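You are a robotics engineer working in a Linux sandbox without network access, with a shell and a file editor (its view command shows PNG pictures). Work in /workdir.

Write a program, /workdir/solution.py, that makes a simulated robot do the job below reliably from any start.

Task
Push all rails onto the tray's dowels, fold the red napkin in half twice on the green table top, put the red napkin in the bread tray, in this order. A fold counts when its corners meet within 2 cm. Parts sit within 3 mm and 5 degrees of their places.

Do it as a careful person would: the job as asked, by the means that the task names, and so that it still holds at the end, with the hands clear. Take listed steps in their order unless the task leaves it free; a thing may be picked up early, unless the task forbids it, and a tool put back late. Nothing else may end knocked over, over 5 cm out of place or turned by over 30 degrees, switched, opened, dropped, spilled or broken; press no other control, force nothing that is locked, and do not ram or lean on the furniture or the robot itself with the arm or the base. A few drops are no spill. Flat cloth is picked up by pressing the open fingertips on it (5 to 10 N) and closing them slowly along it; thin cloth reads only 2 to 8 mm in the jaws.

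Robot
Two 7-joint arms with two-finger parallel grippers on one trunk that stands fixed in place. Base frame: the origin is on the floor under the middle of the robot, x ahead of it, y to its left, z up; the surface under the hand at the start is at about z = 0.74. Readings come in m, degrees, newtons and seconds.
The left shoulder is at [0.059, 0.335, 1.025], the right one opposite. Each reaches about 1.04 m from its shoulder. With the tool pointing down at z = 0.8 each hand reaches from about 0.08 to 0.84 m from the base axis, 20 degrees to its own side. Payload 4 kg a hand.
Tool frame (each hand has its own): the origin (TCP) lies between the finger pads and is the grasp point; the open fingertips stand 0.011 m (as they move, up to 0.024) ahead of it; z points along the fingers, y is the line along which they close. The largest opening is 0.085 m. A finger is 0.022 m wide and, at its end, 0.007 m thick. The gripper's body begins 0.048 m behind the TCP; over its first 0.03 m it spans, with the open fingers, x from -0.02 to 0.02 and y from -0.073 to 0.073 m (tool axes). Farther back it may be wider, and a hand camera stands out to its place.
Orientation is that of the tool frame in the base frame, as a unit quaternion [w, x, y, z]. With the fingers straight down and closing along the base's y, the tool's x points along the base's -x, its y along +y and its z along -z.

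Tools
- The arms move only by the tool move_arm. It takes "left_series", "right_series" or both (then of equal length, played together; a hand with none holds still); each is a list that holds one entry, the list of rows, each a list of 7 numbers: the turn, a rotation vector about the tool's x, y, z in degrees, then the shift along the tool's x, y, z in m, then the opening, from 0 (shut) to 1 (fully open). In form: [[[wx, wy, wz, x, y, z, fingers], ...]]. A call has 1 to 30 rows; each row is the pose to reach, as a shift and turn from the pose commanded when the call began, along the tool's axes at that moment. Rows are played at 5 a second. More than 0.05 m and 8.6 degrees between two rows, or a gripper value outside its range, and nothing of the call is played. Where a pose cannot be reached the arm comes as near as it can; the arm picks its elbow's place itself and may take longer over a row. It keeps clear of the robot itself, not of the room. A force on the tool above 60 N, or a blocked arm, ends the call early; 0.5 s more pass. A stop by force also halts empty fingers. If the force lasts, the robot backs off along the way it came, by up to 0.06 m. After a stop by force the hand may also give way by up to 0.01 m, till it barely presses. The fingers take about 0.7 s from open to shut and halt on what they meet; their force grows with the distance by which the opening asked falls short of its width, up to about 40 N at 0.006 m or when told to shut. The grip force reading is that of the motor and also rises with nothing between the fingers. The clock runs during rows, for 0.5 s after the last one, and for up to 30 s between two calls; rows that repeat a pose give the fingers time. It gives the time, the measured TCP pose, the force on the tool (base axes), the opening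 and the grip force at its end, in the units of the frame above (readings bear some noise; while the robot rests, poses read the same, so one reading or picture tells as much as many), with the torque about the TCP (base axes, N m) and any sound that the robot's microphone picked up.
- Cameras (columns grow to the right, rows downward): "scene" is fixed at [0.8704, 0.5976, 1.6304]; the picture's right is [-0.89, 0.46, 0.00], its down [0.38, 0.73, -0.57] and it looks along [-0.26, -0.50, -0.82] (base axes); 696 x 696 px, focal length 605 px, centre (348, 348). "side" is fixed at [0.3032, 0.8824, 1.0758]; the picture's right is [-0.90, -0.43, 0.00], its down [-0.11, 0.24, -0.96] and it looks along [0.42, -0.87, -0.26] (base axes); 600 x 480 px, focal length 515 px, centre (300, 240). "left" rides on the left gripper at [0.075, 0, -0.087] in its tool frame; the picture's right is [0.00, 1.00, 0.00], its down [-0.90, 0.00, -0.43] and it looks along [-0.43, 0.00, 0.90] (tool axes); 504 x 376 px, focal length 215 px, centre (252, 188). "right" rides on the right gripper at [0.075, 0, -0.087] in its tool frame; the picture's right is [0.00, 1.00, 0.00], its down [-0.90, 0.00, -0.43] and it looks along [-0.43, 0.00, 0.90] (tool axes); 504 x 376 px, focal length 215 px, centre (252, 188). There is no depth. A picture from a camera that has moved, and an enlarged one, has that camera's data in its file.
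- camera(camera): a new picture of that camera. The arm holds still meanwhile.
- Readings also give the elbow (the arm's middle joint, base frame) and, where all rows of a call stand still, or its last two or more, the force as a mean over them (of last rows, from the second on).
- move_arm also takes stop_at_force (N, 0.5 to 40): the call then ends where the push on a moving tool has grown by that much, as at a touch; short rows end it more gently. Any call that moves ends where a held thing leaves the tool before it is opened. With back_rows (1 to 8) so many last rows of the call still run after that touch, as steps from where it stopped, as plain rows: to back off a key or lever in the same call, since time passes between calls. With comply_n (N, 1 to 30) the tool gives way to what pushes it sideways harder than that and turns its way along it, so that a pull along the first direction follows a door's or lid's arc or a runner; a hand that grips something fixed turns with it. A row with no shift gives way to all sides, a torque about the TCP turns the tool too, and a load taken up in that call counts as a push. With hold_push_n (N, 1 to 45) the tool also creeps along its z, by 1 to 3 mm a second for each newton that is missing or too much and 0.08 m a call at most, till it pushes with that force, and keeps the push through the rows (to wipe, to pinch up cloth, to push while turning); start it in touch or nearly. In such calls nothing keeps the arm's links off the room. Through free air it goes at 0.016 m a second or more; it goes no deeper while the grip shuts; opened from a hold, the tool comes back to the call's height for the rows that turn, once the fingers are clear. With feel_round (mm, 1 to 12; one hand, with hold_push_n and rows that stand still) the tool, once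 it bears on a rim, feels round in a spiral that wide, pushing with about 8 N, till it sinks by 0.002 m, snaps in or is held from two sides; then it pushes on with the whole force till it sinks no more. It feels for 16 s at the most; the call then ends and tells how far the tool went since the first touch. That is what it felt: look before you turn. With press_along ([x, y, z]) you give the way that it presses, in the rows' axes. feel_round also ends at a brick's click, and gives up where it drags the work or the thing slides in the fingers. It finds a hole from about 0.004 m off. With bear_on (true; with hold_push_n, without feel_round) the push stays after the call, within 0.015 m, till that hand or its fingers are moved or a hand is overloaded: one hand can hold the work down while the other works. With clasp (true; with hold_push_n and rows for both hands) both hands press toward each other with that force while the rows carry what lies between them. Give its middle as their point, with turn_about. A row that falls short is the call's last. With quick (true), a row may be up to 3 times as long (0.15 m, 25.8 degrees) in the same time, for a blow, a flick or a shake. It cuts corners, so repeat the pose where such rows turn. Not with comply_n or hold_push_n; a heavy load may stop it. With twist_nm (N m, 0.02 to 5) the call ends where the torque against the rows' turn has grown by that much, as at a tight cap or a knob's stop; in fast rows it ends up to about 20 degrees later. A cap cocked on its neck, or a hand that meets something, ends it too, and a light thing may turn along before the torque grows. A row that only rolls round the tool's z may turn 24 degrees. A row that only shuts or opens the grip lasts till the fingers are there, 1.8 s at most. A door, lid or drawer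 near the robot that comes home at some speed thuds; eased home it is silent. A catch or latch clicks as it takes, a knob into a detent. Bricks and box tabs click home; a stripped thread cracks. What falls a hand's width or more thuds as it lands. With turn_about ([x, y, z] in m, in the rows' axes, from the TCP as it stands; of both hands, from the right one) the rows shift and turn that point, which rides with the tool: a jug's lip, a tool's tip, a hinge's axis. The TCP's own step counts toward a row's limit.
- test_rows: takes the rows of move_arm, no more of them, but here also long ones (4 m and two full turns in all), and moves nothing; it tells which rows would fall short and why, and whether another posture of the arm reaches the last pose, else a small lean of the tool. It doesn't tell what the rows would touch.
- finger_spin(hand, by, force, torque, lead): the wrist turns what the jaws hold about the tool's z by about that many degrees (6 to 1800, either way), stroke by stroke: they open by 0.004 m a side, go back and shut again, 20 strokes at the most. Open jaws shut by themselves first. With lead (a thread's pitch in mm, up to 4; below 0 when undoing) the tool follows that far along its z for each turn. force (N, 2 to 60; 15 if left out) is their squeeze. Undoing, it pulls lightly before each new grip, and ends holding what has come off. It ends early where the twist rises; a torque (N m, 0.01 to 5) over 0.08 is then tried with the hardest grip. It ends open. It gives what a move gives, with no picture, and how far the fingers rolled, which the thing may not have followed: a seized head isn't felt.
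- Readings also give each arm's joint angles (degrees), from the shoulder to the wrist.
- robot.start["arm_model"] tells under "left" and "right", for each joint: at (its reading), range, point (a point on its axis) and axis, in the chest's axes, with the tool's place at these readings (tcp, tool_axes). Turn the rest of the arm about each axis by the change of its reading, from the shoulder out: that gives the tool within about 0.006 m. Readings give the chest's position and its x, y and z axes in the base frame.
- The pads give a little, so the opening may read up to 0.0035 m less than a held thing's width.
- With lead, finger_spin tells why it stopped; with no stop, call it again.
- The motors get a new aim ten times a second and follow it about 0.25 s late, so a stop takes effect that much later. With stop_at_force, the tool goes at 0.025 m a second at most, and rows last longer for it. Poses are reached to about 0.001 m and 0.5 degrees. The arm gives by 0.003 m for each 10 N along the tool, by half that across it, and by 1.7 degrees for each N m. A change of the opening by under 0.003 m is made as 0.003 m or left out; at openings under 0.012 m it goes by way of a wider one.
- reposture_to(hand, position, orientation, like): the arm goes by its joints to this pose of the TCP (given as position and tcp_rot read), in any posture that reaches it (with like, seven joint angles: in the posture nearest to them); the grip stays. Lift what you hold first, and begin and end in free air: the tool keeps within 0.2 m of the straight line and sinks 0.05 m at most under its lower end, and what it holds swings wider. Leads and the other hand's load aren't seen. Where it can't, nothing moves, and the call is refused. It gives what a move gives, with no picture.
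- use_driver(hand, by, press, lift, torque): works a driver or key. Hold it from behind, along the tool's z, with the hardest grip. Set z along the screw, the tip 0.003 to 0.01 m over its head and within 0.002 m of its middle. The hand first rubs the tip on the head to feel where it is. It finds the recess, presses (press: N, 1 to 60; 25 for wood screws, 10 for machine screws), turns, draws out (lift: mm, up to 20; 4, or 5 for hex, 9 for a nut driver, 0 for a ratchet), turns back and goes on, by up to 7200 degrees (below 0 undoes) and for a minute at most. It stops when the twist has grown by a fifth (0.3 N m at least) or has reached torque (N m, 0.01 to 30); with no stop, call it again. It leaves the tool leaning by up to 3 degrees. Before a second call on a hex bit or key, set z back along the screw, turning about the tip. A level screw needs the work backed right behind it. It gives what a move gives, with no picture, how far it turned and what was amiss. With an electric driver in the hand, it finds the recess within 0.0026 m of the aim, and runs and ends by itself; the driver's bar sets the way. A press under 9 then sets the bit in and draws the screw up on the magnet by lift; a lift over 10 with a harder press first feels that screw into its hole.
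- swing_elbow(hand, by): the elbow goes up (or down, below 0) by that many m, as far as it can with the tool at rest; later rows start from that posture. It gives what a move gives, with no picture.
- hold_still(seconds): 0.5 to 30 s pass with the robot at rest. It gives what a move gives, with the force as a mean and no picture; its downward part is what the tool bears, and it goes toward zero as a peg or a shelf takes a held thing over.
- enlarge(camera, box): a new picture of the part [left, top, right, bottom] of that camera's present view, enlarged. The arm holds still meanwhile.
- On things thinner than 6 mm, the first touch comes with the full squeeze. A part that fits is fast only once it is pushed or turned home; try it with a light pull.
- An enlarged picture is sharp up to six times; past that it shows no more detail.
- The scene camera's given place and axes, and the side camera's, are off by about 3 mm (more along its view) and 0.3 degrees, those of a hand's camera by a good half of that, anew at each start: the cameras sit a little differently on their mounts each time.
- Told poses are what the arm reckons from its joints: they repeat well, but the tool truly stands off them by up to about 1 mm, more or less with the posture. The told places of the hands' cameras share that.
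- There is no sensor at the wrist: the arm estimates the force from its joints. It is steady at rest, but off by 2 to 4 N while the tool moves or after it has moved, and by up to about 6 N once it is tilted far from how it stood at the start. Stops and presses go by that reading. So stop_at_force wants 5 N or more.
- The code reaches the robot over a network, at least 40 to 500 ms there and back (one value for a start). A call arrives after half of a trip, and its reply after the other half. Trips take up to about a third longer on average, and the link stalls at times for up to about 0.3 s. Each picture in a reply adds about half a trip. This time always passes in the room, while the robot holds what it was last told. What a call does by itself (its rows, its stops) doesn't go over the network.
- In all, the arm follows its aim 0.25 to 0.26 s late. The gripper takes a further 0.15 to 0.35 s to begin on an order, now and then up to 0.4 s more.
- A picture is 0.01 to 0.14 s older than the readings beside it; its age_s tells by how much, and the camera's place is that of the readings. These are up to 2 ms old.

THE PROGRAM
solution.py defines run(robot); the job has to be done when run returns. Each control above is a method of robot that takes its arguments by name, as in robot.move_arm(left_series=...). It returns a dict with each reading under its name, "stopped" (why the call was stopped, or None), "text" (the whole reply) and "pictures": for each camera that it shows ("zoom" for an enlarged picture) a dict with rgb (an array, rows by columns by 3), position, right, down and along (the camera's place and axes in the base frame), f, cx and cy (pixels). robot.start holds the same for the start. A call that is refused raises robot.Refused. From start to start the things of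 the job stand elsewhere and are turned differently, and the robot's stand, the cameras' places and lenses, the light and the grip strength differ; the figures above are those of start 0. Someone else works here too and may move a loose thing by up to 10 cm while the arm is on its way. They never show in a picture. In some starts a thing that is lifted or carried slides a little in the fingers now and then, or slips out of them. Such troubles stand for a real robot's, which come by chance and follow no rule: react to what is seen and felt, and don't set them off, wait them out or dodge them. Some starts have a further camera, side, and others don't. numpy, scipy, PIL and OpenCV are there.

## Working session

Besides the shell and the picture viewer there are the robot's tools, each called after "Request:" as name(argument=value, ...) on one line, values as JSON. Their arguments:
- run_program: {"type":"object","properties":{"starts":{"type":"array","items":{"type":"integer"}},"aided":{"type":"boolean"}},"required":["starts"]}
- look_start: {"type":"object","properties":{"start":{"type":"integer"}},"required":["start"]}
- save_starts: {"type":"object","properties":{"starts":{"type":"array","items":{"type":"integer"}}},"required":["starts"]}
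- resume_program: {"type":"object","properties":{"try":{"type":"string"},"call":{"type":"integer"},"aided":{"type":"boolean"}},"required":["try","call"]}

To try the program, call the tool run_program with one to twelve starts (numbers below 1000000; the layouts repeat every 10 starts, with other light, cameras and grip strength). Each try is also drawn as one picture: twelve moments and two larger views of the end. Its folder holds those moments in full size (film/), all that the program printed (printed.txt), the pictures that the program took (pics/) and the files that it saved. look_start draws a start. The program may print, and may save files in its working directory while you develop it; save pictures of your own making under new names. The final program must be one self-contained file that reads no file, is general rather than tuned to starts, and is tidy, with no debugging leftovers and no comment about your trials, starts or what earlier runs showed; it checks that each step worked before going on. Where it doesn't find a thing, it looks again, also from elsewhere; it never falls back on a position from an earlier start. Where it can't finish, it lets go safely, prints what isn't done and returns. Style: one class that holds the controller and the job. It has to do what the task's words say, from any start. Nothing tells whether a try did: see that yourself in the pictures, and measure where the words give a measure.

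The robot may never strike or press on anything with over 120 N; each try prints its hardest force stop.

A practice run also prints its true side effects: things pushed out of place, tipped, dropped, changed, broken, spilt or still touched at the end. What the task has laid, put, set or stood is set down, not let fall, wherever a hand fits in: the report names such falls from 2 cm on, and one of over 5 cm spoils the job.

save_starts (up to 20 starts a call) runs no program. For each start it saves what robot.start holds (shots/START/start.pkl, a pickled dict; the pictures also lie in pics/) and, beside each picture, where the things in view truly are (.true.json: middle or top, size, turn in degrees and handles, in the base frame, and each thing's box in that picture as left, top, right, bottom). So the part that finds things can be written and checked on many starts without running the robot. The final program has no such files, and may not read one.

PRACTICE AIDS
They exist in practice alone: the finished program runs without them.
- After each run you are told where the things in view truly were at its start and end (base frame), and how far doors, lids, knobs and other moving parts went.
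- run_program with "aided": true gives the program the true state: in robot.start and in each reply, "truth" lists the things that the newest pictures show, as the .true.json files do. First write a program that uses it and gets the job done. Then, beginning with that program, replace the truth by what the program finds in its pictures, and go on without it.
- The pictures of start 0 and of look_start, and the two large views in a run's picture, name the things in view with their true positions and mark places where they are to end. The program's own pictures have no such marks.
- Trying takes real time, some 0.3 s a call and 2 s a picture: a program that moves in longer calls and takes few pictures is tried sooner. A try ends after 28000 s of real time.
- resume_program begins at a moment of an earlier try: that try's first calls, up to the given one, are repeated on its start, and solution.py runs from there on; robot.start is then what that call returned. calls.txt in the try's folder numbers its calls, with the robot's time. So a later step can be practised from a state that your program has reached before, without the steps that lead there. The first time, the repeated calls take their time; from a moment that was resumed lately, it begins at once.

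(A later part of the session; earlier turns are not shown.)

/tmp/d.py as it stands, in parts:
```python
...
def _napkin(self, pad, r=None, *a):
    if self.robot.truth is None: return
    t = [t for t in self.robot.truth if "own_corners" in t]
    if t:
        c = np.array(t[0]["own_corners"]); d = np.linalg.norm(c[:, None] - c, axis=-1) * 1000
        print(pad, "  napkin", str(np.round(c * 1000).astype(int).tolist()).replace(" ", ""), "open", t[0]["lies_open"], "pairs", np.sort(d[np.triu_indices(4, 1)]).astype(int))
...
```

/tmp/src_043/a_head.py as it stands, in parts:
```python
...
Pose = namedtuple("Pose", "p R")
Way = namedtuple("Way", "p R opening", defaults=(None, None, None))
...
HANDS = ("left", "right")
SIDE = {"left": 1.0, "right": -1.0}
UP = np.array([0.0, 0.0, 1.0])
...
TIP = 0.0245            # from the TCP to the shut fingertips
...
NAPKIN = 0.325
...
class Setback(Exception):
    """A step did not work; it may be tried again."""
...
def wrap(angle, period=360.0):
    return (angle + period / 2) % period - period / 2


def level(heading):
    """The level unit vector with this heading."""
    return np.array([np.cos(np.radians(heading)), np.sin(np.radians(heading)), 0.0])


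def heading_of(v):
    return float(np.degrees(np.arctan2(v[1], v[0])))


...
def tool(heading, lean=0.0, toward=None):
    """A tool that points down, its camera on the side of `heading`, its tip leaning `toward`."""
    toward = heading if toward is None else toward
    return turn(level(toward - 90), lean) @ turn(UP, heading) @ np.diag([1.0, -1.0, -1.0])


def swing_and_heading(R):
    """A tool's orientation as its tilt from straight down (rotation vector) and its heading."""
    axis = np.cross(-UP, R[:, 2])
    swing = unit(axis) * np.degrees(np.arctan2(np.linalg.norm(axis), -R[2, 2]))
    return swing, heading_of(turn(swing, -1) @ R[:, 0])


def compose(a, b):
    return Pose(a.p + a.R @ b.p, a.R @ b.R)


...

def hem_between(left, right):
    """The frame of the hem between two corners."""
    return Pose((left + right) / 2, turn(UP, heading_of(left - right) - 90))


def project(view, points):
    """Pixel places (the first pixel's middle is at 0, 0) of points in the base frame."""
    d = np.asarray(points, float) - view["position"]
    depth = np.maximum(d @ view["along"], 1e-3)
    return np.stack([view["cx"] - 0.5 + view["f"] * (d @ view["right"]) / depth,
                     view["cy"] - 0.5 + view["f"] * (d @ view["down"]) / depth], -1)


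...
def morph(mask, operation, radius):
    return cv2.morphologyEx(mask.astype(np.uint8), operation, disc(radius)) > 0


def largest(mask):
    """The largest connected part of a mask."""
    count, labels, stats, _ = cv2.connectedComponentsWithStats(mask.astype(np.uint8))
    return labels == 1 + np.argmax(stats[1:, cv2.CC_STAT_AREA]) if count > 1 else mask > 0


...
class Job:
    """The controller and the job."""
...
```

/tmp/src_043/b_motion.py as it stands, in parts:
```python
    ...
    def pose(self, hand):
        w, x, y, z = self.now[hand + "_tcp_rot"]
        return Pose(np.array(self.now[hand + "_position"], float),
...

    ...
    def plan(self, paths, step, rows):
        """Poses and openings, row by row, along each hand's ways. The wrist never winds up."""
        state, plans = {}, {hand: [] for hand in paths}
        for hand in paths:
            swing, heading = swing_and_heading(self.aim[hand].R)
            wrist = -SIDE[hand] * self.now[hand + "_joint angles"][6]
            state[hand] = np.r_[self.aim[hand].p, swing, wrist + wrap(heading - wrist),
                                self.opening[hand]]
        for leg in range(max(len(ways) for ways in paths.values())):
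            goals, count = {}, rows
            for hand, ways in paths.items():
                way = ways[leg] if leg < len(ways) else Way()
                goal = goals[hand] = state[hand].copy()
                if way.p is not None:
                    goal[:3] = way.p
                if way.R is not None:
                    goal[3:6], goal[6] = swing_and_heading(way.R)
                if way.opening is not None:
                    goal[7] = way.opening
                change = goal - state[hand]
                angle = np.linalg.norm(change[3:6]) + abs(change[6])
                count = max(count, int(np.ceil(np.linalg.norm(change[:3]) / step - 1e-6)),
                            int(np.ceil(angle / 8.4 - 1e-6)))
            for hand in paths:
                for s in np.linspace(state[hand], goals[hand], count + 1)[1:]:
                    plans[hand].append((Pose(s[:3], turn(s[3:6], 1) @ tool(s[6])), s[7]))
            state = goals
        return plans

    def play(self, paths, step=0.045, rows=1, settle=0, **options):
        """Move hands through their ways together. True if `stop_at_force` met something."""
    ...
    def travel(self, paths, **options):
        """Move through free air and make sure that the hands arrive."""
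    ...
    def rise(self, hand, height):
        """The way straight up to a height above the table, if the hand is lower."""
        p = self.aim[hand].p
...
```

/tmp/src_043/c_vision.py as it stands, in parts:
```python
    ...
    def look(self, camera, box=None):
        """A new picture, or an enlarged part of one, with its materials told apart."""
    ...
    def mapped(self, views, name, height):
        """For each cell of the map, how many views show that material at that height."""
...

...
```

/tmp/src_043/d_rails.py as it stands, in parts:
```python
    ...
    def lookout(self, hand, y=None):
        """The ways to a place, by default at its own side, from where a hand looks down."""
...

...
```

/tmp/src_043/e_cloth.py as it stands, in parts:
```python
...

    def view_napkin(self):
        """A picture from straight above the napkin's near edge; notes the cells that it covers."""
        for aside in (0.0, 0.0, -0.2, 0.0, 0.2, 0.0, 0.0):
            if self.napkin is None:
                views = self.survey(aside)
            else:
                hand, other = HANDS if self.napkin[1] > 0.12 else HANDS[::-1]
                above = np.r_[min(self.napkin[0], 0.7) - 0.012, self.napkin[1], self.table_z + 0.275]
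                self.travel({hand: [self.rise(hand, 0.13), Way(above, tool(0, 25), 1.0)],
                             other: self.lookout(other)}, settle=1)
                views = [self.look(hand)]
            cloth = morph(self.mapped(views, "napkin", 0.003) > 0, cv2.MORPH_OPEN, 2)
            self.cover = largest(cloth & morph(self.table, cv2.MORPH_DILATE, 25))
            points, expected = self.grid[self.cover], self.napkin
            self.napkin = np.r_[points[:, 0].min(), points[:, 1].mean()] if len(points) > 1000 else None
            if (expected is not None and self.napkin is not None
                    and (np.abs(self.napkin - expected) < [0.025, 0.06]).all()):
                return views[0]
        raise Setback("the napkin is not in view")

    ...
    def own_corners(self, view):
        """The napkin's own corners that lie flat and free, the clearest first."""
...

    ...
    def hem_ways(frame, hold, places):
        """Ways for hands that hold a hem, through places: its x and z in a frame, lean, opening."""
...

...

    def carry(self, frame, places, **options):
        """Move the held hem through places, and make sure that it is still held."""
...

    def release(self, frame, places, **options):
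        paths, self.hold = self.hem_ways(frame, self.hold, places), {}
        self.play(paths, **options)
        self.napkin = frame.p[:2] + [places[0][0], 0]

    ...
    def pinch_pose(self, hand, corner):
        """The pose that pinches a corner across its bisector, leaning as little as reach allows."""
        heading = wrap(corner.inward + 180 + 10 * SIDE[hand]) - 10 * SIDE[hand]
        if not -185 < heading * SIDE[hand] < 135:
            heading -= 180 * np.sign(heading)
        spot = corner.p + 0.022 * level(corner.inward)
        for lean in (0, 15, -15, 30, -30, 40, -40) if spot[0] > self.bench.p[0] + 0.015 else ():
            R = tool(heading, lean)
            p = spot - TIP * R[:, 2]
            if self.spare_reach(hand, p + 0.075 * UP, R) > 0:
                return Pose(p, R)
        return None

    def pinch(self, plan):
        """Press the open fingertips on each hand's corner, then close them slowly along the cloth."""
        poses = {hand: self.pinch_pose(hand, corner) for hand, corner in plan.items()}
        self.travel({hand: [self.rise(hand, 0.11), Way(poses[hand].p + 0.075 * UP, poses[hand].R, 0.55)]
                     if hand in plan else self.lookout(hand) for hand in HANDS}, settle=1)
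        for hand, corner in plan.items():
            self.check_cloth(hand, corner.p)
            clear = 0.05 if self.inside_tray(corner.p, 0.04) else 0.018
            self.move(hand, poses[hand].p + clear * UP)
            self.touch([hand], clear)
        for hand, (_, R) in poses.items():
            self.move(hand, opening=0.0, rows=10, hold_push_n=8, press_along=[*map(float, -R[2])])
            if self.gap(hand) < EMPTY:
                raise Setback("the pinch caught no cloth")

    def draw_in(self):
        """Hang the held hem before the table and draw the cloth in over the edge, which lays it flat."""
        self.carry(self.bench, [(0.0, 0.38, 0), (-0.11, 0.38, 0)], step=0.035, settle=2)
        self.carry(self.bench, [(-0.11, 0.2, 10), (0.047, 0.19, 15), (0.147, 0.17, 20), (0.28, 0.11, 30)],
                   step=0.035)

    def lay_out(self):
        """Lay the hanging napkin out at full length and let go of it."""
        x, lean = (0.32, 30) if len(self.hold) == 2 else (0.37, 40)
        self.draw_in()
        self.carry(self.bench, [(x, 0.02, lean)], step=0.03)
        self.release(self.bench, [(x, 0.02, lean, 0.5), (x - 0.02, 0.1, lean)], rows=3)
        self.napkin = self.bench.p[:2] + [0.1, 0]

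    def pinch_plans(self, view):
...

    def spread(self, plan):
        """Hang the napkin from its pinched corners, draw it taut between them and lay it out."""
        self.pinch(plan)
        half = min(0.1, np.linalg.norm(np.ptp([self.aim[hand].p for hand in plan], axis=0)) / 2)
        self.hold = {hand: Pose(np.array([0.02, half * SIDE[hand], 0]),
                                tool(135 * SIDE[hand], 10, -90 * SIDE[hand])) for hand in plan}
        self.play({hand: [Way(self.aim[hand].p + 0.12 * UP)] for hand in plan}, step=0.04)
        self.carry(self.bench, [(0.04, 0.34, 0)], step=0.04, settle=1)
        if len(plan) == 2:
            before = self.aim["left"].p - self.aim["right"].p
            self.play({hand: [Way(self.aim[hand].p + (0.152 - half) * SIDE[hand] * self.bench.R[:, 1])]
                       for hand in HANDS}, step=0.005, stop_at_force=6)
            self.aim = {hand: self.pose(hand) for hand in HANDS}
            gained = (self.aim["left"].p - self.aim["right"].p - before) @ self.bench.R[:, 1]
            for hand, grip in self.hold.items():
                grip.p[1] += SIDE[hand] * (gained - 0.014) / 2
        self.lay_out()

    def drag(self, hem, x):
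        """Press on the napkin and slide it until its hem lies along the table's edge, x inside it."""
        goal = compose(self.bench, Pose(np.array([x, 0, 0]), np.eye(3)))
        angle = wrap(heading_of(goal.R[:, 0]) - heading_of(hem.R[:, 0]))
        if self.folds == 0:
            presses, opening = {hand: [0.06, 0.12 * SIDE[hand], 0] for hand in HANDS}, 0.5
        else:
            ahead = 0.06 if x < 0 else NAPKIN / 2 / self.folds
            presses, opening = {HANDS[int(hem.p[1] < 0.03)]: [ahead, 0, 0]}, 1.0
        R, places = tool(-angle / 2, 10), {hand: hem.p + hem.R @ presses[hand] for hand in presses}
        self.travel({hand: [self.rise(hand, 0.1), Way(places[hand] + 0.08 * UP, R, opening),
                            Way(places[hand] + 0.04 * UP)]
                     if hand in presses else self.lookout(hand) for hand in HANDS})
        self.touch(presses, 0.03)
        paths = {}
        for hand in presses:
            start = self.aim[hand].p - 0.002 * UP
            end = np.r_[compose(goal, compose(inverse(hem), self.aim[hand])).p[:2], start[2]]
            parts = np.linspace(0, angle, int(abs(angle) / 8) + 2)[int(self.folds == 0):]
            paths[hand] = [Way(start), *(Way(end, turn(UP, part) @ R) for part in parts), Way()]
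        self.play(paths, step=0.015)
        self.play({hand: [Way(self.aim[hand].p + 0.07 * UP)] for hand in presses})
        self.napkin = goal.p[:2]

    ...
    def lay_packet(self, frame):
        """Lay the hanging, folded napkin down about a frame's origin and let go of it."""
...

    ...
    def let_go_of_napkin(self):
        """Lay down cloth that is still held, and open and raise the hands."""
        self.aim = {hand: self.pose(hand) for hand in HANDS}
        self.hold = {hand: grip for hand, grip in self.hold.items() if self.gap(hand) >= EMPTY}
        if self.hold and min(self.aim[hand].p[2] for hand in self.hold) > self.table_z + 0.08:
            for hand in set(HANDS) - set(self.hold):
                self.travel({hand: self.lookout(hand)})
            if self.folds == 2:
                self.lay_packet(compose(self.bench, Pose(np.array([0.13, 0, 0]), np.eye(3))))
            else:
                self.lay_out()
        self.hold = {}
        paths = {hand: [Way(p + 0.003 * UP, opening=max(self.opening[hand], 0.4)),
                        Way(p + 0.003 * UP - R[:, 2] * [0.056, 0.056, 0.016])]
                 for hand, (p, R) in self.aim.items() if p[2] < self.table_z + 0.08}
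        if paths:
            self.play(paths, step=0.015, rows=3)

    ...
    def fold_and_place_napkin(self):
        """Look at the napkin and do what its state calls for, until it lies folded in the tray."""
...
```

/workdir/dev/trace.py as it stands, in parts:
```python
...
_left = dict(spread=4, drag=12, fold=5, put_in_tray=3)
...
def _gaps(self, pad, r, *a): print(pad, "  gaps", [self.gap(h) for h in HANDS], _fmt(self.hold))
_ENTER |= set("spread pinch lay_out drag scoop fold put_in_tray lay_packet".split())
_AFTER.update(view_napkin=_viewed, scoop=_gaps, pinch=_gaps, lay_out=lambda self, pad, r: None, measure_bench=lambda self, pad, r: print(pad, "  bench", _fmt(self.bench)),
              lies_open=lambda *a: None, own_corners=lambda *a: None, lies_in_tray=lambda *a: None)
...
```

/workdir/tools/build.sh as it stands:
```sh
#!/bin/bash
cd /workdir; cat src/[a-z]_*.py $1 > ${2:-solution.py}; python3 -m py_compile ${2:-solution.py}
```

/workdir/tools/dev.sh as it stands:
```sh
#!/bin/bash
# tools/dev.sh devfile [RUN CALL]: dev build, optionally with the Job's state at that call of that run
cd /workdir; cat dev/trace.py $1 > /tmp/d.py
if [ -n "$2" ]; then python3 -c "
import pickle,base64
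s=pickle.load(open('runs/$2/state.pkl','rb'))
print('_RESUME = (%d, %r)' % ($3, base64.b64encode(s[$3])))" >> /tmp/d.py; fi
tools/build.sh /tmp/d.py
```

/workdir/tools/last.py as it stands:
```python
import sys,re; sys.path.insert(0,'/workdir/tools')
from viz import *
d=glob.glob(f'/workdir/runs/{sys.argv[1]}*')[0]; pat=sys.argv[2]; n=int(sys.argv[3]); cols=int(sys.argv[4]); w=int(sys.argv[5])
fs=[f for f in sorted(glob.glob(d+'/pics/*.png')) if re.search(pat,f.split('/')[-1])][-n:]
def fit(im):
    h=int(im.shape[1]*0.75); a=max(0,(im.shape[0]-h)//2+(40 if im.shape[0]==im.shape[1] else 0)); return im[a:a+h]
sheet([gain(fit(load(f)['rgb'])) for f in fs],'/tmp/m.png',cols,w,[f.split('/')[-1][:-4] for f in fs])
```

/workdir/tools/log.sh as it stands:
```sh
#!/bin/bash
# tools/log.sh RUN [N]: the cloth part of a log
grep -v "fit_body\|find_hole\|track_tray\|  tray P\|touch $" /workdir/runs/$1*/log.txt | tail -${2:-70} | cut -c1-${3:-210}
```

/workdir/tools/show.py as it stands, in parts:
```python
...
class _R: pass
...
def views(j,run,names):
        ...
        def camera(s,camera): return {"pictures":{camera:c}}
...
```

```bash
cd /workdir && python3 - <<'E'
p='src/e_cloth.py'; s=open(p).read()
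def rep(a,b):
    global s
    assert s.count(a)==1,(s.count(a),a); s=s.replace(a,b)
rep('''    def view_napkin(self):
''','''    def note_cover(self, views):
        """Note the cells of the map that the napkin covers in these views."""
        cloth = morph(self.mapped(views, "napkin", 0.003) > 0, cv2.MORPH_OPEN, 2)
        self.cover = largest(cloth & morph(self.table, cv2.MORPH_DILATE, 25))

    def view_napkin(self):
''')
rep('''            cloth = morph(self.mapped(views, "napkin", 0.003) > 0, cv2.MORPH_OPEN, 2)
            self.cover = largest(cloth & morph(self.table, cv2.MORPH_DILATE, 25))
            points, expected''','''            self.note_cover(views)
            points, expected''')
rep('''"""A picture from straight above the napkin's near edge; notes the cells that it covers."""''','''"""A picture from straight above the napkin's near edge, which is looked for if need be."""''')
rep('''    def release(self, frame, places, **options):
        paths, self.hold = self.hem_ways(frame, self.hold, places), {}
        self.play(paths, **options)
''','''    def release(self, frame, places, keeper=None, **options):
        """Open the hands, all but a keeper, on their way through places."""
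        hold = {hand: self.hold.pop(hand) for hand in HANDS if hand in self.hold and hand != keeper}
        self.play(self.hem_ways(frame, hold, places), **options)
''')
rep('''        heading = wrap(corner.inward + 180 + 10 * SIDE[hand]) - 10 * SIDE[hand]
        if not -185 < heading * SIDE[hand] < 135:
            heading -= 180 * np.sign(heading)
''','''        heading = 135 * SIDE[hand] + wrap(corner.inward + 45 * SIDE[hand])
        if heading * SIDE[hand] > 150:
            heading -= 180 * SIDE[hand]
''')
rep('''        self.travel({hand: [self.rise(hand, 0.11), Way(poses[hand].p + 0.075 * UP, poses[hand].R, 0.55)]
                     if hand in plan else self.lookout(hand) for hand in HANDS}, settle=1)
''','''        self.travel({hand: [self.rise(hand, 0.11), Way(poses[hand].p + 0.075 * UP, poses[hand].R, 0.55)]
                     if hand in plan else self.lookout(hand) for hand in HANDS if hand not in self.hold},
                    settle=1)
''')
rep('''                raise Setback("the pinch caught no cloth")
''','''                raise Setback("the pinch caught no cloth")
            heading = 135 if R[:, 0] @ level(plan[hand].inward) < 0 else -45
            self.hold[hand] = Pose(np.zeros(3), tool(heading * SIDE[hand], 10, -90 * SIDE[hand]))
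''')
rep('''    def draw_in(self):
        """Hang the held hem before the table and draw the cloth in over the edge, which lays it flat."""
        self.carry(self.bench, [(0.0, 0.38, 0), (-0.11, 0.38, 0)], step=0.035, settle=2)
        self.carry(self.bench, [(-0.11, 0.2, 10), (0.047, 0.19, 15), (0.147, 0.17, 20), (0.28, 0.11, 30)],
                   step=0.035)

    def lay_out(self):
        """Lay the hanging napkin out at full length and let go of it."""
        x, lean = (0.32, 30) if len(self.hold) == 2 else (0.37, 40)
        self.draw_in()
        self.carry(self.bench, [(x, 0.02, lean)], step=0.03)
        self.release(self.bench, [(x, 0.02, lean, 0.5), (x - 0.02, 0.1, lean)], rows=3)
        self.napkin = self.bench.p[:2] + [0.1, 0]
''','''    def hang(self):
        """Hang the napkin from its pinched corners, and draw it taut between them."""
        half = min(0.1, np.linalg.norm(np.ptp([self.aim[hand].p for hand in self.hold], axis=0)) / 2)
        for hand, grip in self.hold.items():
            grip.p[:] = 0.02, half * SIDE[hand], 0
        self.play({hand: [Way(self.aim[hand].p + 0.12 * UP)] for hand in self.hold}, step=0.04)
        self.carry(self.bench, [(0.04, 0.34, 0)], step=0.04, settle=1)
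        if len(self.hold) == 2:
            before = self.aim["left"].p - self.aim["right"].p
            self.play({hand: [Way(self.aim[hand].p + (0.152 - half) * SIDE[hand] * self.bench.R[:, 1])]
                       for hand in HANDS}, step=0.005, stop_at_force=6)
            self.aim = {hand: self.pose(hand) for hand in HANDS}
            gained = (self.aim["left"].p - self.aim["right"].p - before) @ self.bench.R[:, 1]
            for hand, grip in self.hold.items():
                grip.p[1] += SIDE[hand] * (gained - 0.014) / 2

    def draw_in(self, frame):
        """Hang the held hem before the table and draw the cloth in over the edge, which lays it flat."""
        self.carry(frame, [(0.0, 0.38, 0), (-0.11, 0.38, 0)], step=0.035, settle=2)
        self.carry(frame, [(-0.11, 0.2, 10), (0.047, 0.19, 15), (0.147, 0.17, 20), (0.28, 0.11, 30)],
                   step=0.035)

    def lay_out(self, frame, keeper=None):
        """Lay the hanging napkin out at full length and let go of it, with all hands but a keeper."""
        x, lean = (0.32, 30) if len(self.hold) == 2 else (0.37, 40)
        self.draw_in(frame)
        self.carry(frame, [(x, 0.02, lean)], step=0.03)
        self.release(frame, [(x, 0.02, lean, 0.5), (x - 0.02, 0.1, lean)], keeper, rows=3)
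        self.napkin = frame.p[:2] + [0.1, 0]

    def regrip(self, keeper):
        """Keep one corner while the napkin is laid out, and pinch the end of the hem that trails it."""
        other, side, grip = HANDS[keeper == "left"], SIDE[keeper], self.hold[keeper]
        frame = shifted(self.bench, 0, 0.1 - grip.p[1])
        self.lay_out(frame, keeper)
        heading = swing_and_heading(grip.R)[1] - 90 * side
        self.hold[keeper] = Pose(np.array([0, 0.1 + 0.25 * side, 0]), tool(heading, 10, -90 * side))
        above = shifted(self.bench, 0.04, 0.1 - 0.1 * side).p + 0.275 * UP
        self.travel({other: [self.rise(other, 0.13), Way(above, tool(0, 25), 1.0)]})
        self.carry(self.bench, [(0.26, 0.04, 25)], step=0.02, settle=1)
        view, (p, R) = self.look(other), self.aim[keeper]
        self.note_cover([view])
        for corner in self.own_corners(view):
            hem = (p + TIP * R[:, 2] - corner.p)[:2]
            if (0.2 < np.linalg.norm(hem) < NAPKIN + 0.01 and self.pinch_pose(other, corner)
                    and abs(wrap(heading_of(hem) - corner.inward - 45 * side)) < 30):
                return self.pinch({other: corner})
        raise Setback("no free corner trails the one that is held")
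''')
a=s.index('    def spread(self, plan):'); b=s.index('    def drag(self')
s=s[:a]+'''    def spread(self, plan):
        """Hang the napkin and lay it out; if only one hand has a true corner, the other takes the next."""
        self.pinch(plan)
        self.hang()
        sure = [hand for hand, corner in plan.items() if corner.pattern > 0.6]
        if len(sure) == 1:
            self.regrip(*sure)
            self.hang()
        self.lay_out(self.bench)

'''+s[b:]
rep('goal = compose(self.bench, Pose(np.array([x, 0, 0]), np.eye(3)))','goal = shifted(self.bench, x)')
rep('''        self.draw_in()
        lower = compose(self.bench, Pose(np.array([0.06, 0, 0]), np.eye(3)))
''','''        self.draw_in(self.bench)
        lower = shifted(self.bench, 0.06)
''')
rep('self.lay_packet(compose(self.bench, Pose(np.array([0.13, 0, 0]), np.eye(3))))','self.lay_packet(shifted(self.bench, 0.13))')
rep('''                self.lay_out()
''','''                self.lay_out(self.bench)
''')
open(p,'w').write(s)
p='src/a_head.py'; s=open(p).read()
rep('''def hem_between(''','''def shifted(frame, x, y=0.0):
    return Pose(frame.p + frame.R @ [x, y, 0], frame.R)


def hem_between(''')
open(p,'w').write(s)
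p='src/b_motion.py'; s=open(p).read()
rep("for leg in range(max(len(ways) for ways in paths.values())):","for leg in range(max(map(len, paths.values()), default=0)):")
open(p,'w').write(s)
p='dev/trace.py'; s=open(p).read()
rep('"spread pinch lay_out drag','"spread regrip hang pinch lay_out drag')
open(p,'w').write(s)
E
cat > dev/x2.py <<'E'
_left.update(spread=globals().get("_SPREADS", 2), drag=0)
def _main(job):
    job.fold_and_place_napkin()
E
tools/log.sh 043_start28 90 200 | sed -n '/measure_bench/,$p' | cut -c1-190; tools/dev.sh dev/x2.py 043_start34 184
```

```text
< measure_bench = None [call 203 cpu 0.0]
   bench P([0.4991 0.     0.74  ]|[-0.4  0.   0. ])
< view_napkin = view [call 209 cpu 0.3]
   sides [0.2026 0.2265] fill 0.75 folds None
   napkin [[728,-108,741],[749,-182,770],[682,-273,741],[611,-37,741]] open 0.34 pairs [ 82 116 136 171 202 246]
< lies_open = False [call 209 cpu 0.0]
< own_corners = (([ 0.611 -0.04   0.742], -70.4391, 0.8839, 0.88097656), ([ 0.681 -0.27   0.742], 104.2294, 0.9266, 0.717211)) [call 209 cpu 0.1]
> spread ({left: ([ 0.611 -0.04   0.742], -70.4391, 0.8839, 0.88097656), right: ([ 0.681 -0.27   0.742], 104.2294, 0.9266, 0.717211)})  [call 209 t=336]
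  > pinch ({left: ([ 0.611 -0.04   0.742], -70.4391, 0.8839, 0.88097656), right: ([ 0.681 -0.27   0.742], 104.2294, 0.9266, 0.717211)})  [call 209 t=336]
     gaps [0.002, 0.0023] {}
  > lay_out ()  [call 222 t=370]
< view_napkin = view [call 228 cpu 0.1]
   sides [0.278  0.3171] fill 0.96 folds None
   napkin [[611,165,741],[605,-154,741],[823,-154,748],[831,152,755]] open 0.81 pairs [218 220 306 319 380 383]
  < own_corners = (([0.61  0.164 0.742], -47.2098, 0.8679, 0.88885564), ([ 0.605 -0.152  0.742], 45.5158, 0.9014, 0.885915)) [call 228 cpu 0.1]
< lies_open = True [call 228 cpu 0.1]
> drag (P([0.608  0.0062 0.74  ]|[-0.8  0.   0. ]), -0.0190)  [call 228 t=386]
< view_napkin = view [call 234 cpu 0.1]
   sides [0.274 0.316] fill 0.97 folds 0
   napkin [[483,158,737],[483,-159,727],[697,-157,747],[703,149,754]] open 0.8 pairs [214 220 306 317 379 380]
> fold (P([ 0.4815 -0.0005  0.74  ]|[0.2 0.  0. ]), 0.3130)  [call 234 t=398]
  > scoop (P([ 0.4815 -0.0005  0.74  ]|[0.2 0.  0. ]), 0.3130, {left: 0.1325, right: -0.1325}, -0.0000)  [call 234 t=398]
      carried (0.0, 0.04, 45) gaps [0.0017, 0.0017]
     gaps [0.0017, 0.0017] {left: P([0.0219 0.1323 0.    ]|[ 89.4   0.  180. ]), right: P([ 0.0193 -0.1327  0.    ]|[ -90.6    0.  -180. ])}
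      lower corner ([0.5662 0.1641 0.742 ], -55.3917, 0.7493, 0.7874321)
       napkin [[715,157,908],[709,-159,909],[552,-158,742],[560,165,742]] open 0.53 pairs [227 229 316 323 391 393]
      lower corner ([ 0.556  -0.1539  0.742 ], 42.6083, 0.9204, 0.77064717)
       napkin [[715,157,908],[709,-159,909],[552,-158,742],[560,165,742]] open 0.53 pairs [227 229 316 323 391 393]
      lower corner ([0.5626 0.1615 0.742 ], -49.3264, 0.9816, 0.9513316)
       napkin [[643,161,850],[627,-154,848],[552,-158,742],[560,165,742]] open 0.54 pairs [129 136 315 323 342 348]
      lower corner ([ 0.5561 -0.1548  0.742 ], 44.6736, 0.9593, 0.8644539)
       napkin [[643,161,850],[627,-154,849],[552,-158,742],[560,165,742]] open 0.54 pairs [130 136 315 323 343 348]
      carried (0.004, 0.016, 45) gaps [0.0017, 0.0017]
  < view_napkin = view [call 254 cpu 0.1]
     sides [0.1606 0.3263] fill 0.97 folds 0
     napkin [[568,165,743],[557,-156,746],[552,-158,741],[559,165,741]] open 0.5 pairs [  7   9 321 321 323 323]
< view_napkin = view [call 256 cpu 0.1]
   sides [0.1604 0.3262] fill 0.97 folds 1
   napkin [[568,165,743],[557,-156,746],[552,-158,741],[559,165,741]] open 0.5 pairs [  7   9 321 321 323 323]
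> drag (P([ 0.6313 -0.1598  0.74  ]|[87.4  0.   0. ]), 0.0350)  [call 256 t=442]
< view_napkin = view [call 262 cpu 0.1]
   sides [0.161  0.3282] fill 0.96 folds 1
   napkin [[848,88,743],[530,60,745],[529,65,741],[847,97,741]] open 0.5 pairs [  6   9 319 319 319 319]
> drag (P([ 0.5339 -0.0159  0.74  ]|[3.7 0.  0. ]), -0.0190)  [call 262 t=458]
< view_napkin = view [call 268 cpu 0.1]
   sides [0.1605 0.331 ] fill 0.96 folds 1
   napkin [[800,92,743],[480,74,739],[480,79,734],[800,100,741]] open 0.5 pairs [  7   8 320 320 320 321]
> fold (P([ 0.482  -0.0028  0.74  ]|[1.3 0.  0. ]), 0.1580)  [call 268 t=469]
  > scoop (P([ 0.482  -0.0028  0.74  ]|[1.3 0.  0. ]), 0.1580, {left: 0.0550, right: -0.0550}, 13)  [call 268 t=469]
      [272]  ['left hand out of reach, approached as far as the arm can: row 1 (row 1: the arm would meet the other arm; short by 0.021 m and 0.0 degrees)']
      carried (0.0, 0.04, 45) gaps [0.002, 0.002]
     gaps [0.002, 0.002] {left: P([0.0217 0.0544 0.    ]|[ 88.3  13.  180. ]), right: P([ 0.0185 -0.0556  0.    ]|[ -91.7   13.  -180. ])}
      lower corner ([0.5636 0.0946 0.742 ], -55.3917, 0.8046, 0.7998595)
       napkin [[559,91,741],[713,69,913],[713,74,913],[558,94,742]] open 0.27 pairs [  3   4 231 231 231 232]
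      lower corner ([ 0.5485 -0.0594  0.742 ], 38.6083, 0.9382, 0.3170886)
       napkin [[559,91,741],[713,69,913],[713,74,913],[558,94,742]] open 0.27 pairs [  3   4 231 231 231 232]
      lower corner ([0.5608 0.0932 0.742 ], -52.5923, 0.8919, 0.85425514)
       napkin [[559,91,741],[637,81,854],[638,87,854],[558,94,742]] open 0.26 pairs [  3   6 137 137 137 137]
      lower corner ([ 0.5504 -0.0605  0.742 ], 41.4077, 0.9331, 0.3472391)
       napkin [[559,91,741],[637,81,854],[638,87,854],[558,94,742]] open 0.26 pairs [  3   6 137 137 137 137]
      carried (0.004, 0.019, 45) gaps [0.002, 0.002]
  < view_napkin = view [call 289 cpu 0.1]
     sides [0.163  0.1633] fill 0.96 folds 1
     napkin [[559,91,741],[557,88,744],[557,93,744],[558,94,742]] open 0.26 pairs [2 3 4 4 5 6]
< view_napkin = view [call 291 cpu 0.1]
   sides [0.1634 0.1636] fill 0.97 folds 2
   napkin [[559,91,741],[557,88,744],[557,93,744],[558,94,742]] open 0.26 pairs [2 3 4 4 5 6]
< lies_in_tray = False [call 291 cpu 0.0]
> drag (P([0.5506 0.0141 0.74  ]|[-3.3  0.   0. ]), -0.0190)  [call 291 t=518]
< view_napkin = view [call 297 cpu 0.1]
   sides [0.164 0.164] fill 0.97 folds 2
   napkin [[486,79,737],[483,76,741],[483,80,740],[484,82,738]] open 0.26 pairs [3 3 4 4 5 6]
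< lies_in_tray = False [call 297 cpu 0.0]
> put_in_tray (P([0.479 0.002 0.74 ]|[-1.4  0.   0. ]), 0.1600)  [call 297 t=528]
  > scoop (P([0.479 0.002 0.74 ]|[-1.4  0.   0. ]), 0.1600, {right: 0.0200}, 0)  [call 297 t=528]
      carried (0.0, 0.04, 45) gaps [0.0851, 0.0026]
     gaps [0.0851, 0.0026] {right: P([0.0227 0.0204 0.    ]|[-89.   0. 180.])}
  > lay_packet (P([ 0.677  -0.4661  0.752 ]|[-2.2  0.   0. ]))  [call 306 t=548]
      carried (-0.073, 0.018, 32) gaps [0.0851, 0.0026]
< view_napkin = view [call 311 cpu 0.1]
   sides [0.1687 0.1722] fill 0.96 folds 2
   napkin [[603,-388,753],[601,-390,756],[602,-385,755],[601,-385,754]] open 0.26 pairs [1 3 3 4 5 5]
< lies_in_tray = True [call 311 cpu 0.0]
< check_slots = None [call 313 cpu 0.1]
   seated ['far', 'divider', 'near', 'right', 'left']
   true: [('s', [0.797, -0.473, 0.767], -92.0, 0), ('s', [0.556, -0.463, 0.767], 88.0, 0), ('s', [0.868, -0.476, 0.767], -92.0, 0), ('l', [0.707, -0.595, 0.767], -2.0, 0), ('l', [0.717, -0.3
The rails are on their dowels, and the folded napkin lies in the tray.
END call 314 t 563.5
```

Request:
resume_program(try="043_start34", call=184, aided=true)

```text
start 34: the program ran to its end; ended at 360 s after 19 calls; force stops 0; side effects: napkin is still touched; picture: runs/044_start34/film.png
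truly, at the start (base frame, m): short tray rail middle [0.707, -0.051, 0.755], turned -1.0 degrees; short tray rail middle [0.811, 0.026, 0.755], turned 6.0 degrees; short tray rail middle [0.693, 0.123, 0.755], turned -167.0 degrees; long tray rail middle [0.71, 0.189, 0.755], turned 0.0 degrees; long tray rail middle [0.777, 0.321, 0.755], turned 2.0 degrees; red napkin middle [0.634, -0.218, 0.755], its own corners [[0.674, -0.182, 0.741], [0.724, -0.252, 0.76], [0.641, -0.31, 0.741], [0.537, -0.122, 0.742]], 36% lying open; green table top top [0.77, -0.18, 0.74], turned -90.0 degrees; bread tray inside top [0.675, -0.515, 0.752], turned -90.0 degrees; bread tray middle [0.71, -0.515, 0.758], turned -90.0 degrees
truly, at the end (base frame, m): short tray rail middle [0.866, -0.521, 0.767], turned -91.0 degrees; short tray rail middle [0.555, -0.516, 0.767], turned -91.0 degrees; short tray rail middle [0.795, -0.52, 0.767], turned 89.0 degrees; long tray rail middle [0.712, -0.393, 0.767], turned -1.0 degrees; long tray rail middle [0.708, -0.645, 0.767], turned -1.0 degrees; red napkin middle [0.768, -0.017, 0.746], its own corners [[0.616, 0.119, 0.741], [0.631, -0.062, 0.741], [0.863, -0.135, 0.746], [0.825, 0.116, 0.762]], 58% lying open; green table top top [0.77, -0.18, 0.74], turned -90.0 degrees; bread tray inside top [0.675, -0.518, 0.752], turned -91.0 degrees
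Crash self, pad, r, *a)
                       ~~~~~~~~~~~~^^^^^^^^^^^^^^^^^^
TypeError: <lambda>() takes 3 positional arguments b
END call 203 t 360.3
```

```bash
cd /workdir && sed -i 's/lay_out=lambda self, pad, r: None, //' dev/trace.py && tools/dev.sh dev/x2.py 043_start34 184
```

```text
(no output)
```

Request:
resume_program(try="043_start34", call=184, aided=true)

```text
start 34: the program ran to its end; ended at 500 s after 77 calls; force stops 0; side effects: none; picture: runs/045_start34/film.png
truly, at the start (base frame, m): short tray rail middle [0.707, -0.051, 0.755], turned -1.0 degrees; short tray rail middle [0.811, 0.026, 0.755], turned 6.0 degrees; short tray rail middle [0.693, 0.123, 0.755], turned -167.0 degrees; long tray rail middle [0.71, 0.189, 0.755], turned 0.0 degrees; long tray rail middle [0.777, 0.321, 0.755], turned 2.0 degrees; red napkin middle [0.634, -0.218, 0.755], its own corners [[0.674, -0.182, 0.741], [0.724, -0.252, 0.76], [0.641, -0.31, 0.741], [0.537, -0.122, 0.742]], 36% lying open; green table top top [0.77, -0.18, 0.74], turned -90.0 degrees; bread tray inside top [0.675, -0.515, 0.752], turned -90.0 degrees; bread tray middle [0.71, -0.515, 0.758], turned -90.0 degrees
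truly, at the end (base frame, m): short tray rail middle [0.866, -0.521, 0.767], turned -91.0 degrees; short tray rail middle [0.555, -0.516, 0.767], turned -91.0 degrees; short tray rail middle [0.795, -0.52, 0.767], turned 89.0 degrees; long tray rail middle [0.712, -0.393, 0.767], turned -1.0 degrees; long tray rail middle [0.708, -0.645, 0.767], turned -1.0 degrees; red napkin middle [0.772, -0.001, 0.745], its own corners [[0.813, 0.143, 0.753], [0.84, -0.135, 0.741], [0.672, -0.005, 0.742], [0.614, 0.129, 0.741]], 56% lying open; green table top top [0.77, -0.18, 0.74], turned -90.0 degrees; bread tray inside top [0.675, -0.518, 0.752], turned -91.0 degrees
Crash e RuntimeError("dev limit on " + name)
                        ^^^^^^^^^^^^^^^^^^^^^^^^^^^^^^^^^^^^^^^^^^
RuntimeError: dev 
END call 261 t 499.3
```

```bash
cd /workdir; tools/log.sh 045 60 230 | grep -v "^ *File\|^    [a-z~^ ] *[a-z~^]" | head -50; python3 tools/last.py 045 "right|left" 8 4 480
```

```text
< view_napkin = view [call 186 cpu 0.1]
   sides [0.2098 0.2362] fill 0.74 folds None
   napkin [[674,-182,741],[724,-252,760],[641,-310,741],[537,-122,742]] open 0.36 pairs [ 88 103 132 149 214 228]
< lies_open = False [call 186 cpu 0.0]
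< own_corners = (([ 0.537 -0.126  0.742], -63.1618, 0.8698, 0.8384059)) [call 186 cpu 0.1]
> spread ({left: ([ 0.537 -0.126  0.742], -63.1618, 0.8698, 0.8384059), right: ([ 0.564 -0.322  0.74 ], 68.61377, 0.0000, 0.0000)})  [call 186 t=312]
  > pinch ({left: ([ 0.537 -0.126  0.742], -63.1618, 0.8698, 0.8384059), right: ([ 0.564 -0.322  0.74 ], 68.61377, 0.0000, 0.0000)})  [call 186 t=312]
  > hang ()  [call 195 t=334]
  > regrip (left)  [call 199 t=342]
    > lay_out (P([0.5007 0.0162 0.74  ]|[-0.4  0.   0. ]), left)  [call 199 t=342]
    < own_corners = (([0.575 0.187 0.742], 1.8056, 0.8457, 0.8605564), ([0.718 0.057 0.742], 85.1603, 0.8766, 0.80214584)) [call 207 cpu 0.1]
    > pinch ({right: ([0.575 0.187 0.742], 1.8056, 0.8457, 0.8605564)})  [call 207 t=364]
  > hang ()  [call 212 t=380]
  > lay_out (P([0.5006 0.     0.74  ]|[-0.4  0.   0. ]))  [call 216 t=389]
< view_napkin = view [call 223 cpu 0.1]
   sides [0.2723 0.2864] fill 0.79 folds None
   napkin [[833,-139,755],[602,-116,741],[683,-7,741],[838,153,741]] open 0.59 pairs [135 200 222 232 292 357]
< lies_open = False [call 223 cpu 0.0]
< own_corners = (([ 0.603 -0.115  0.742], 36.2643, 0.8914, 0.84978336)) [call 223 cpu 0.1]
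> spread ({left: ([0.638 0.088 0.74 ], -56.611485, 0.0000, 0.0000), right: ([ 0.603 -0.115  0.742], 36.2643, 0.8914, 0.84978336)})  [call 223 t=405]
  > pinch ({left: ([0.638 0.088 0.74 ], -56.611485, 0.0000, 0.0000), right: ([ 0.603 -0.115  0.742], 36.2643, 0.8914, 0.84978336)})  [call 223 t=405]
  > hang ()  [call 232 t=428]
  > regrip (right)  [call 236 t=435]
    > lay_out (P([0.5018 0.179  0.74  ]|[-0.4  0.   0. ]), right)  [call 236 t=435]
    < own_corners = (([0.535 0.001 0.742], 7.4692, 0.8824, 0.8735972), ([ 0.777 -0.181  0.742], 102.5528, 0.8122, 0.6199116), ([0.722 0.227 0.742], -88.3402, 0.8442, 0.47130322)) [call 244 cpu 0.1]
    > pinch ({left: ([0.535 0.001 0.742], 7.4692, 0.8824, 0.8735972)})  [call 244 t=458]
  > hang ()  [call 249 t=471]
  > lay_out (P([0.5006 0.     0.74  ]|[-0.4  0.   0. ]))  [call 253 t=480]
< view_napkin = view [call 261 cpu 0.1]
   sides [0.2479 0.2832] fill 0.83 folds None
   napkin [[813,143,753],[840,-135,741],[672,-5,742],[614,129,741]] open 0.56 pairs [146 199 204 212 279 347]
< lies_open = False [call 261 cpu 0.0]
< own_corners = (([0.616 0.125 0.742], -40.7875, 0.9323, 0.815652)) [call 261 cpu 0.1]
Crash e RuntimeError("dev limit on " + name)
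RuntimeError: dev limit on spread

Traceback (most recent call last):
RuntimeError: dev limit on spread
END call 261 t 499.3
```

View /tmp/m.png

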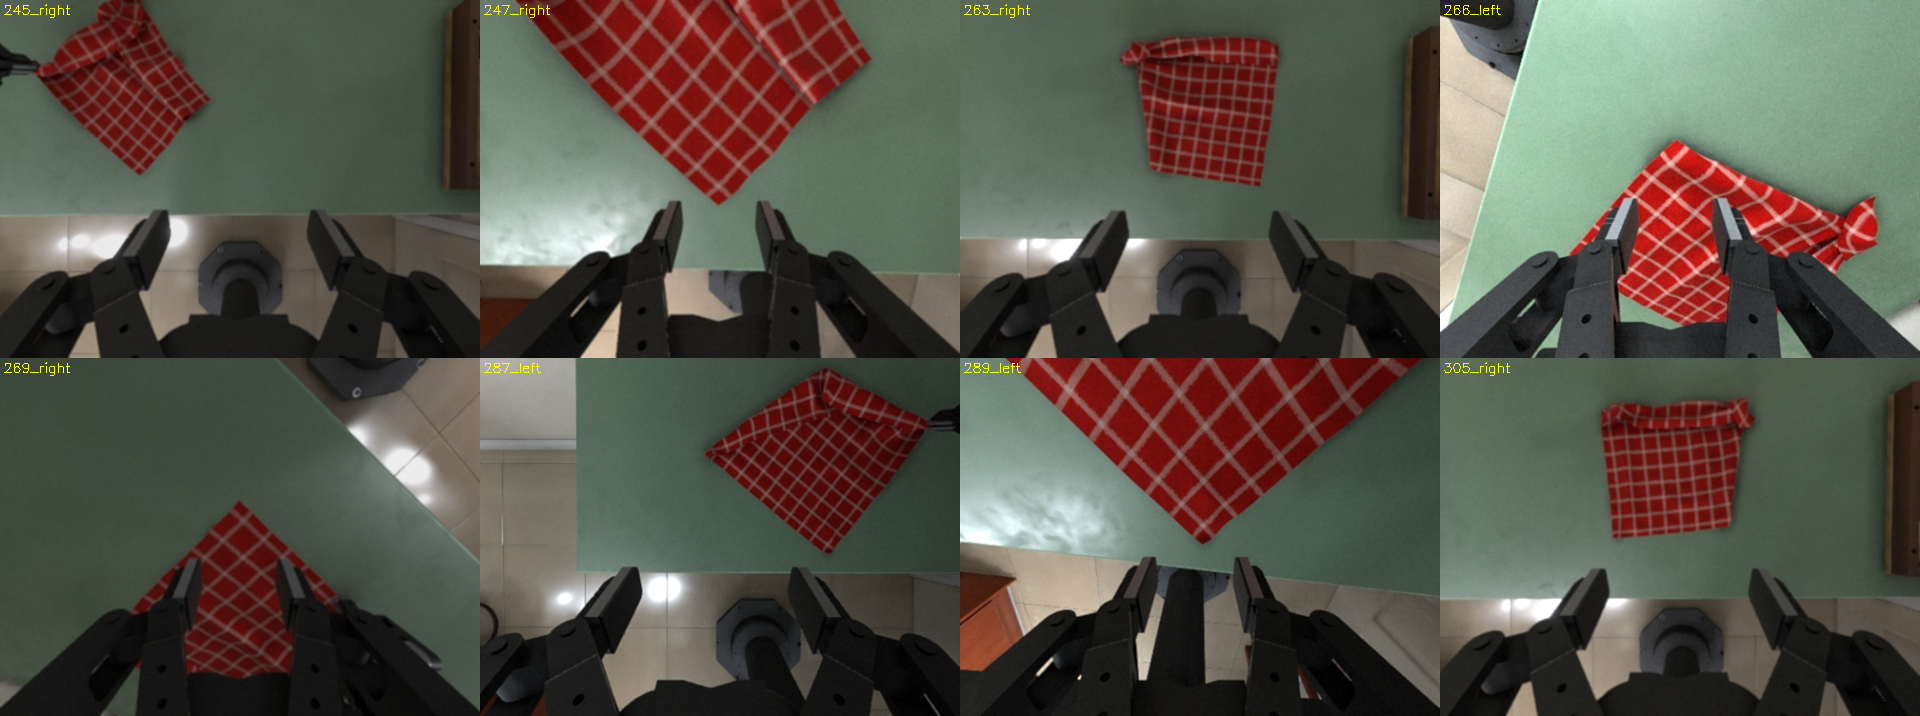

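```bash
cd /workdir && python3 - <<'E'
p='src/e_cloth.py'; s=open(p).read()
def rep(a,b):
    global s
    assert s.count(a)==1,(s.count(a),a); s=s.replace(a,b)
rep('''        heading = swing_and_heading(grip.R)[1] - 90 * side
        self.hold[keeper] = Pose(np.array([0, 0.1 + 0.25 * side, 0]), tool(heading, 10, -90 * side))
''','''        grip.p[:] = 0, 0.1 + 0.25 * side, 0
''')
open(p,'w').write(s)
E
cat > dev/x2.py <<'E'
_cams = {}
def _zoom(job, cam="scene", at=(0.45, 0.0, 0.95), r=0.3):
    c = _cams.get(cam) or _cams.setdefault(cam, job.robot.camera(camera=cam)["pictures"][cam])
    u = project({k: np.asarray(v) for k, v in c.items()}, np.array(at)); H, W = np.shape(c["rgb"])[:2]
    h = c["f"] * r / np.linalg.norm(np.array(c["position"]) - at)
    job.robot.enlarge(camera=cam, box=[int(max(0, u[0] - h)), int(max(0, u[1] - 0.75 * h)), int(min(W - 1, u[0] + h)), int(min(H - 1, u[1] + 0.75 * h))])
_carry = Job.carry
def _carry2(self, frame, places, **k):
    _carry(self, frame, places, **k)
    if places[-1][0] == -0.11: _zoom(self); _napkin(self, "   hanging")
Job.carry = _carry2
_left.update(spread=1, drag=0)
def _main(job):
    job.fold_and_place_napkin()
E
tools/dev.sh dev/x2.py 043_start34 184
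```

```text
(no output)
```

Request:
resume_program(try="043_start34", call=184, aided=true)

```text
start 34: the program ran to its end; ended at 404 s after 41 calls; force stops 0; side effects: none; picture: runs/046_start34/film.png
truly, at the start (base frame, m): short tray rail middle [0.707, -0.051, 0.755], turned -1.0 degrees; short tray rail middle [0.811, 0.026, 0.755], turned 6.0 degrees; short tray rail middle [0.693, 0.123, 0.755], turned -167.0 degrees; long tray rail middle [0.71, 0.189, 0.755], turned 0.0 degrees; long tray rail middle [0.777, 0.321, 0.755], turned 2.0 degrees; red napkin middle [0.634, -0.218, 0.755], its own corners [[0.674, -0.182, 0.741], [0.724, -0.252, 0.76], [0.641, -0.31, 0.741], [0.537, -0.122, 0.742]], 36% lying open; green table top top [0.77, -0.18, 0.74], turned -90.0 degrees; bread tray inside top [0.675, -0.515, 0.752], turned -90.0 degrees; bread tray middle [0.71, -0.515, 0.758], turned -90.0 degrees
truly, at the end (base frame, m): short tray rail middle [0.866, -0.521, 0.767], turned -91.0 degrees; short tray rail middle [0.555, -0.516, 0.767], turned -91.0 degrees; short tray rail middle [0.795, -0.52, 0.767], turned 89.0 degrees; long tray rail middle [0.712, -0.393, 0.767], turned -1.0 degrees; long tray rail middle [0.708, -0.645, 0.767], turned -1.0 degrees; red napkin middle [0.781, 0.006, 0.745], its own corners [[0.853, -0.143, 0.762], [0.615, -0.121, 0.741], [0.667, 0.026, 0.741], [0.819, 0.12, 0.747]], 62% lying open; green table top top [0.77, -0.18, 0.74], turned -90.0 degrees; bread tray inside top [0.675, -0.518, 0.752], turned -91.0 degrees
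Crash e RuntimeError("dev limit on " + name)
                        ^^^^^^^^^^^^^^^^^^^^^^^^^^^^^^^^^^^^^^^^^^
RuntimeError: dev 
END call 225 t 403.7
```

```bash
cd /workdir; tools/log.sh 046 60 200 | grep -v "^ *File\|^    [a-z~^ ] *[a-z~^]" | grep "napkin \[\|own_c\|regrip\|!\|hang"; python3 tools/last.py 046 "right|left|zoom" 5 3 600
```

```text
   napkin [[674,-182,741],[724,-252,760],[641,-310,741],[537,-122,742]] open 0.36 pairs [ 88 103 132 149 214 228]
< own_corners = (([ 0.539 -0.124  0.742], -66.4627, 0.8521, 0.833115)) [call 186 cpu 0.1]
  > hang ()  [call 195 t=335]
  > regrip (left)  [call 199 t=342]
   hanging   napkin [[403,95,848],[432,-82,855],[376,-105,1071],[402,115,1137]] open 0.13 pairs [179 224 231 289 300 345]
    < own_corners = (([0.569 0.188 0.742], 0.5864, 0.8117, 0.85742587)) [call 209 cpu 0.1]
  > hang ()  [call 214 t=377]
   hanging   napkin [[393,-146,1122],[432,-131,840],[448,33,875],[402,145,1137]] open 0.13 pairs [168 285 288 291 309 406]
   napkin [[853,-143,762],[615,-121,741],[667,26,741],[819,120,747]] open 0.62 pairs [155 178 239 252 265 315]
< own_corners = (([ 0.617 -0.119  0.742], 37.8230, 0.9210, 0.8442085)) [call 225 cpu 0.1]
```

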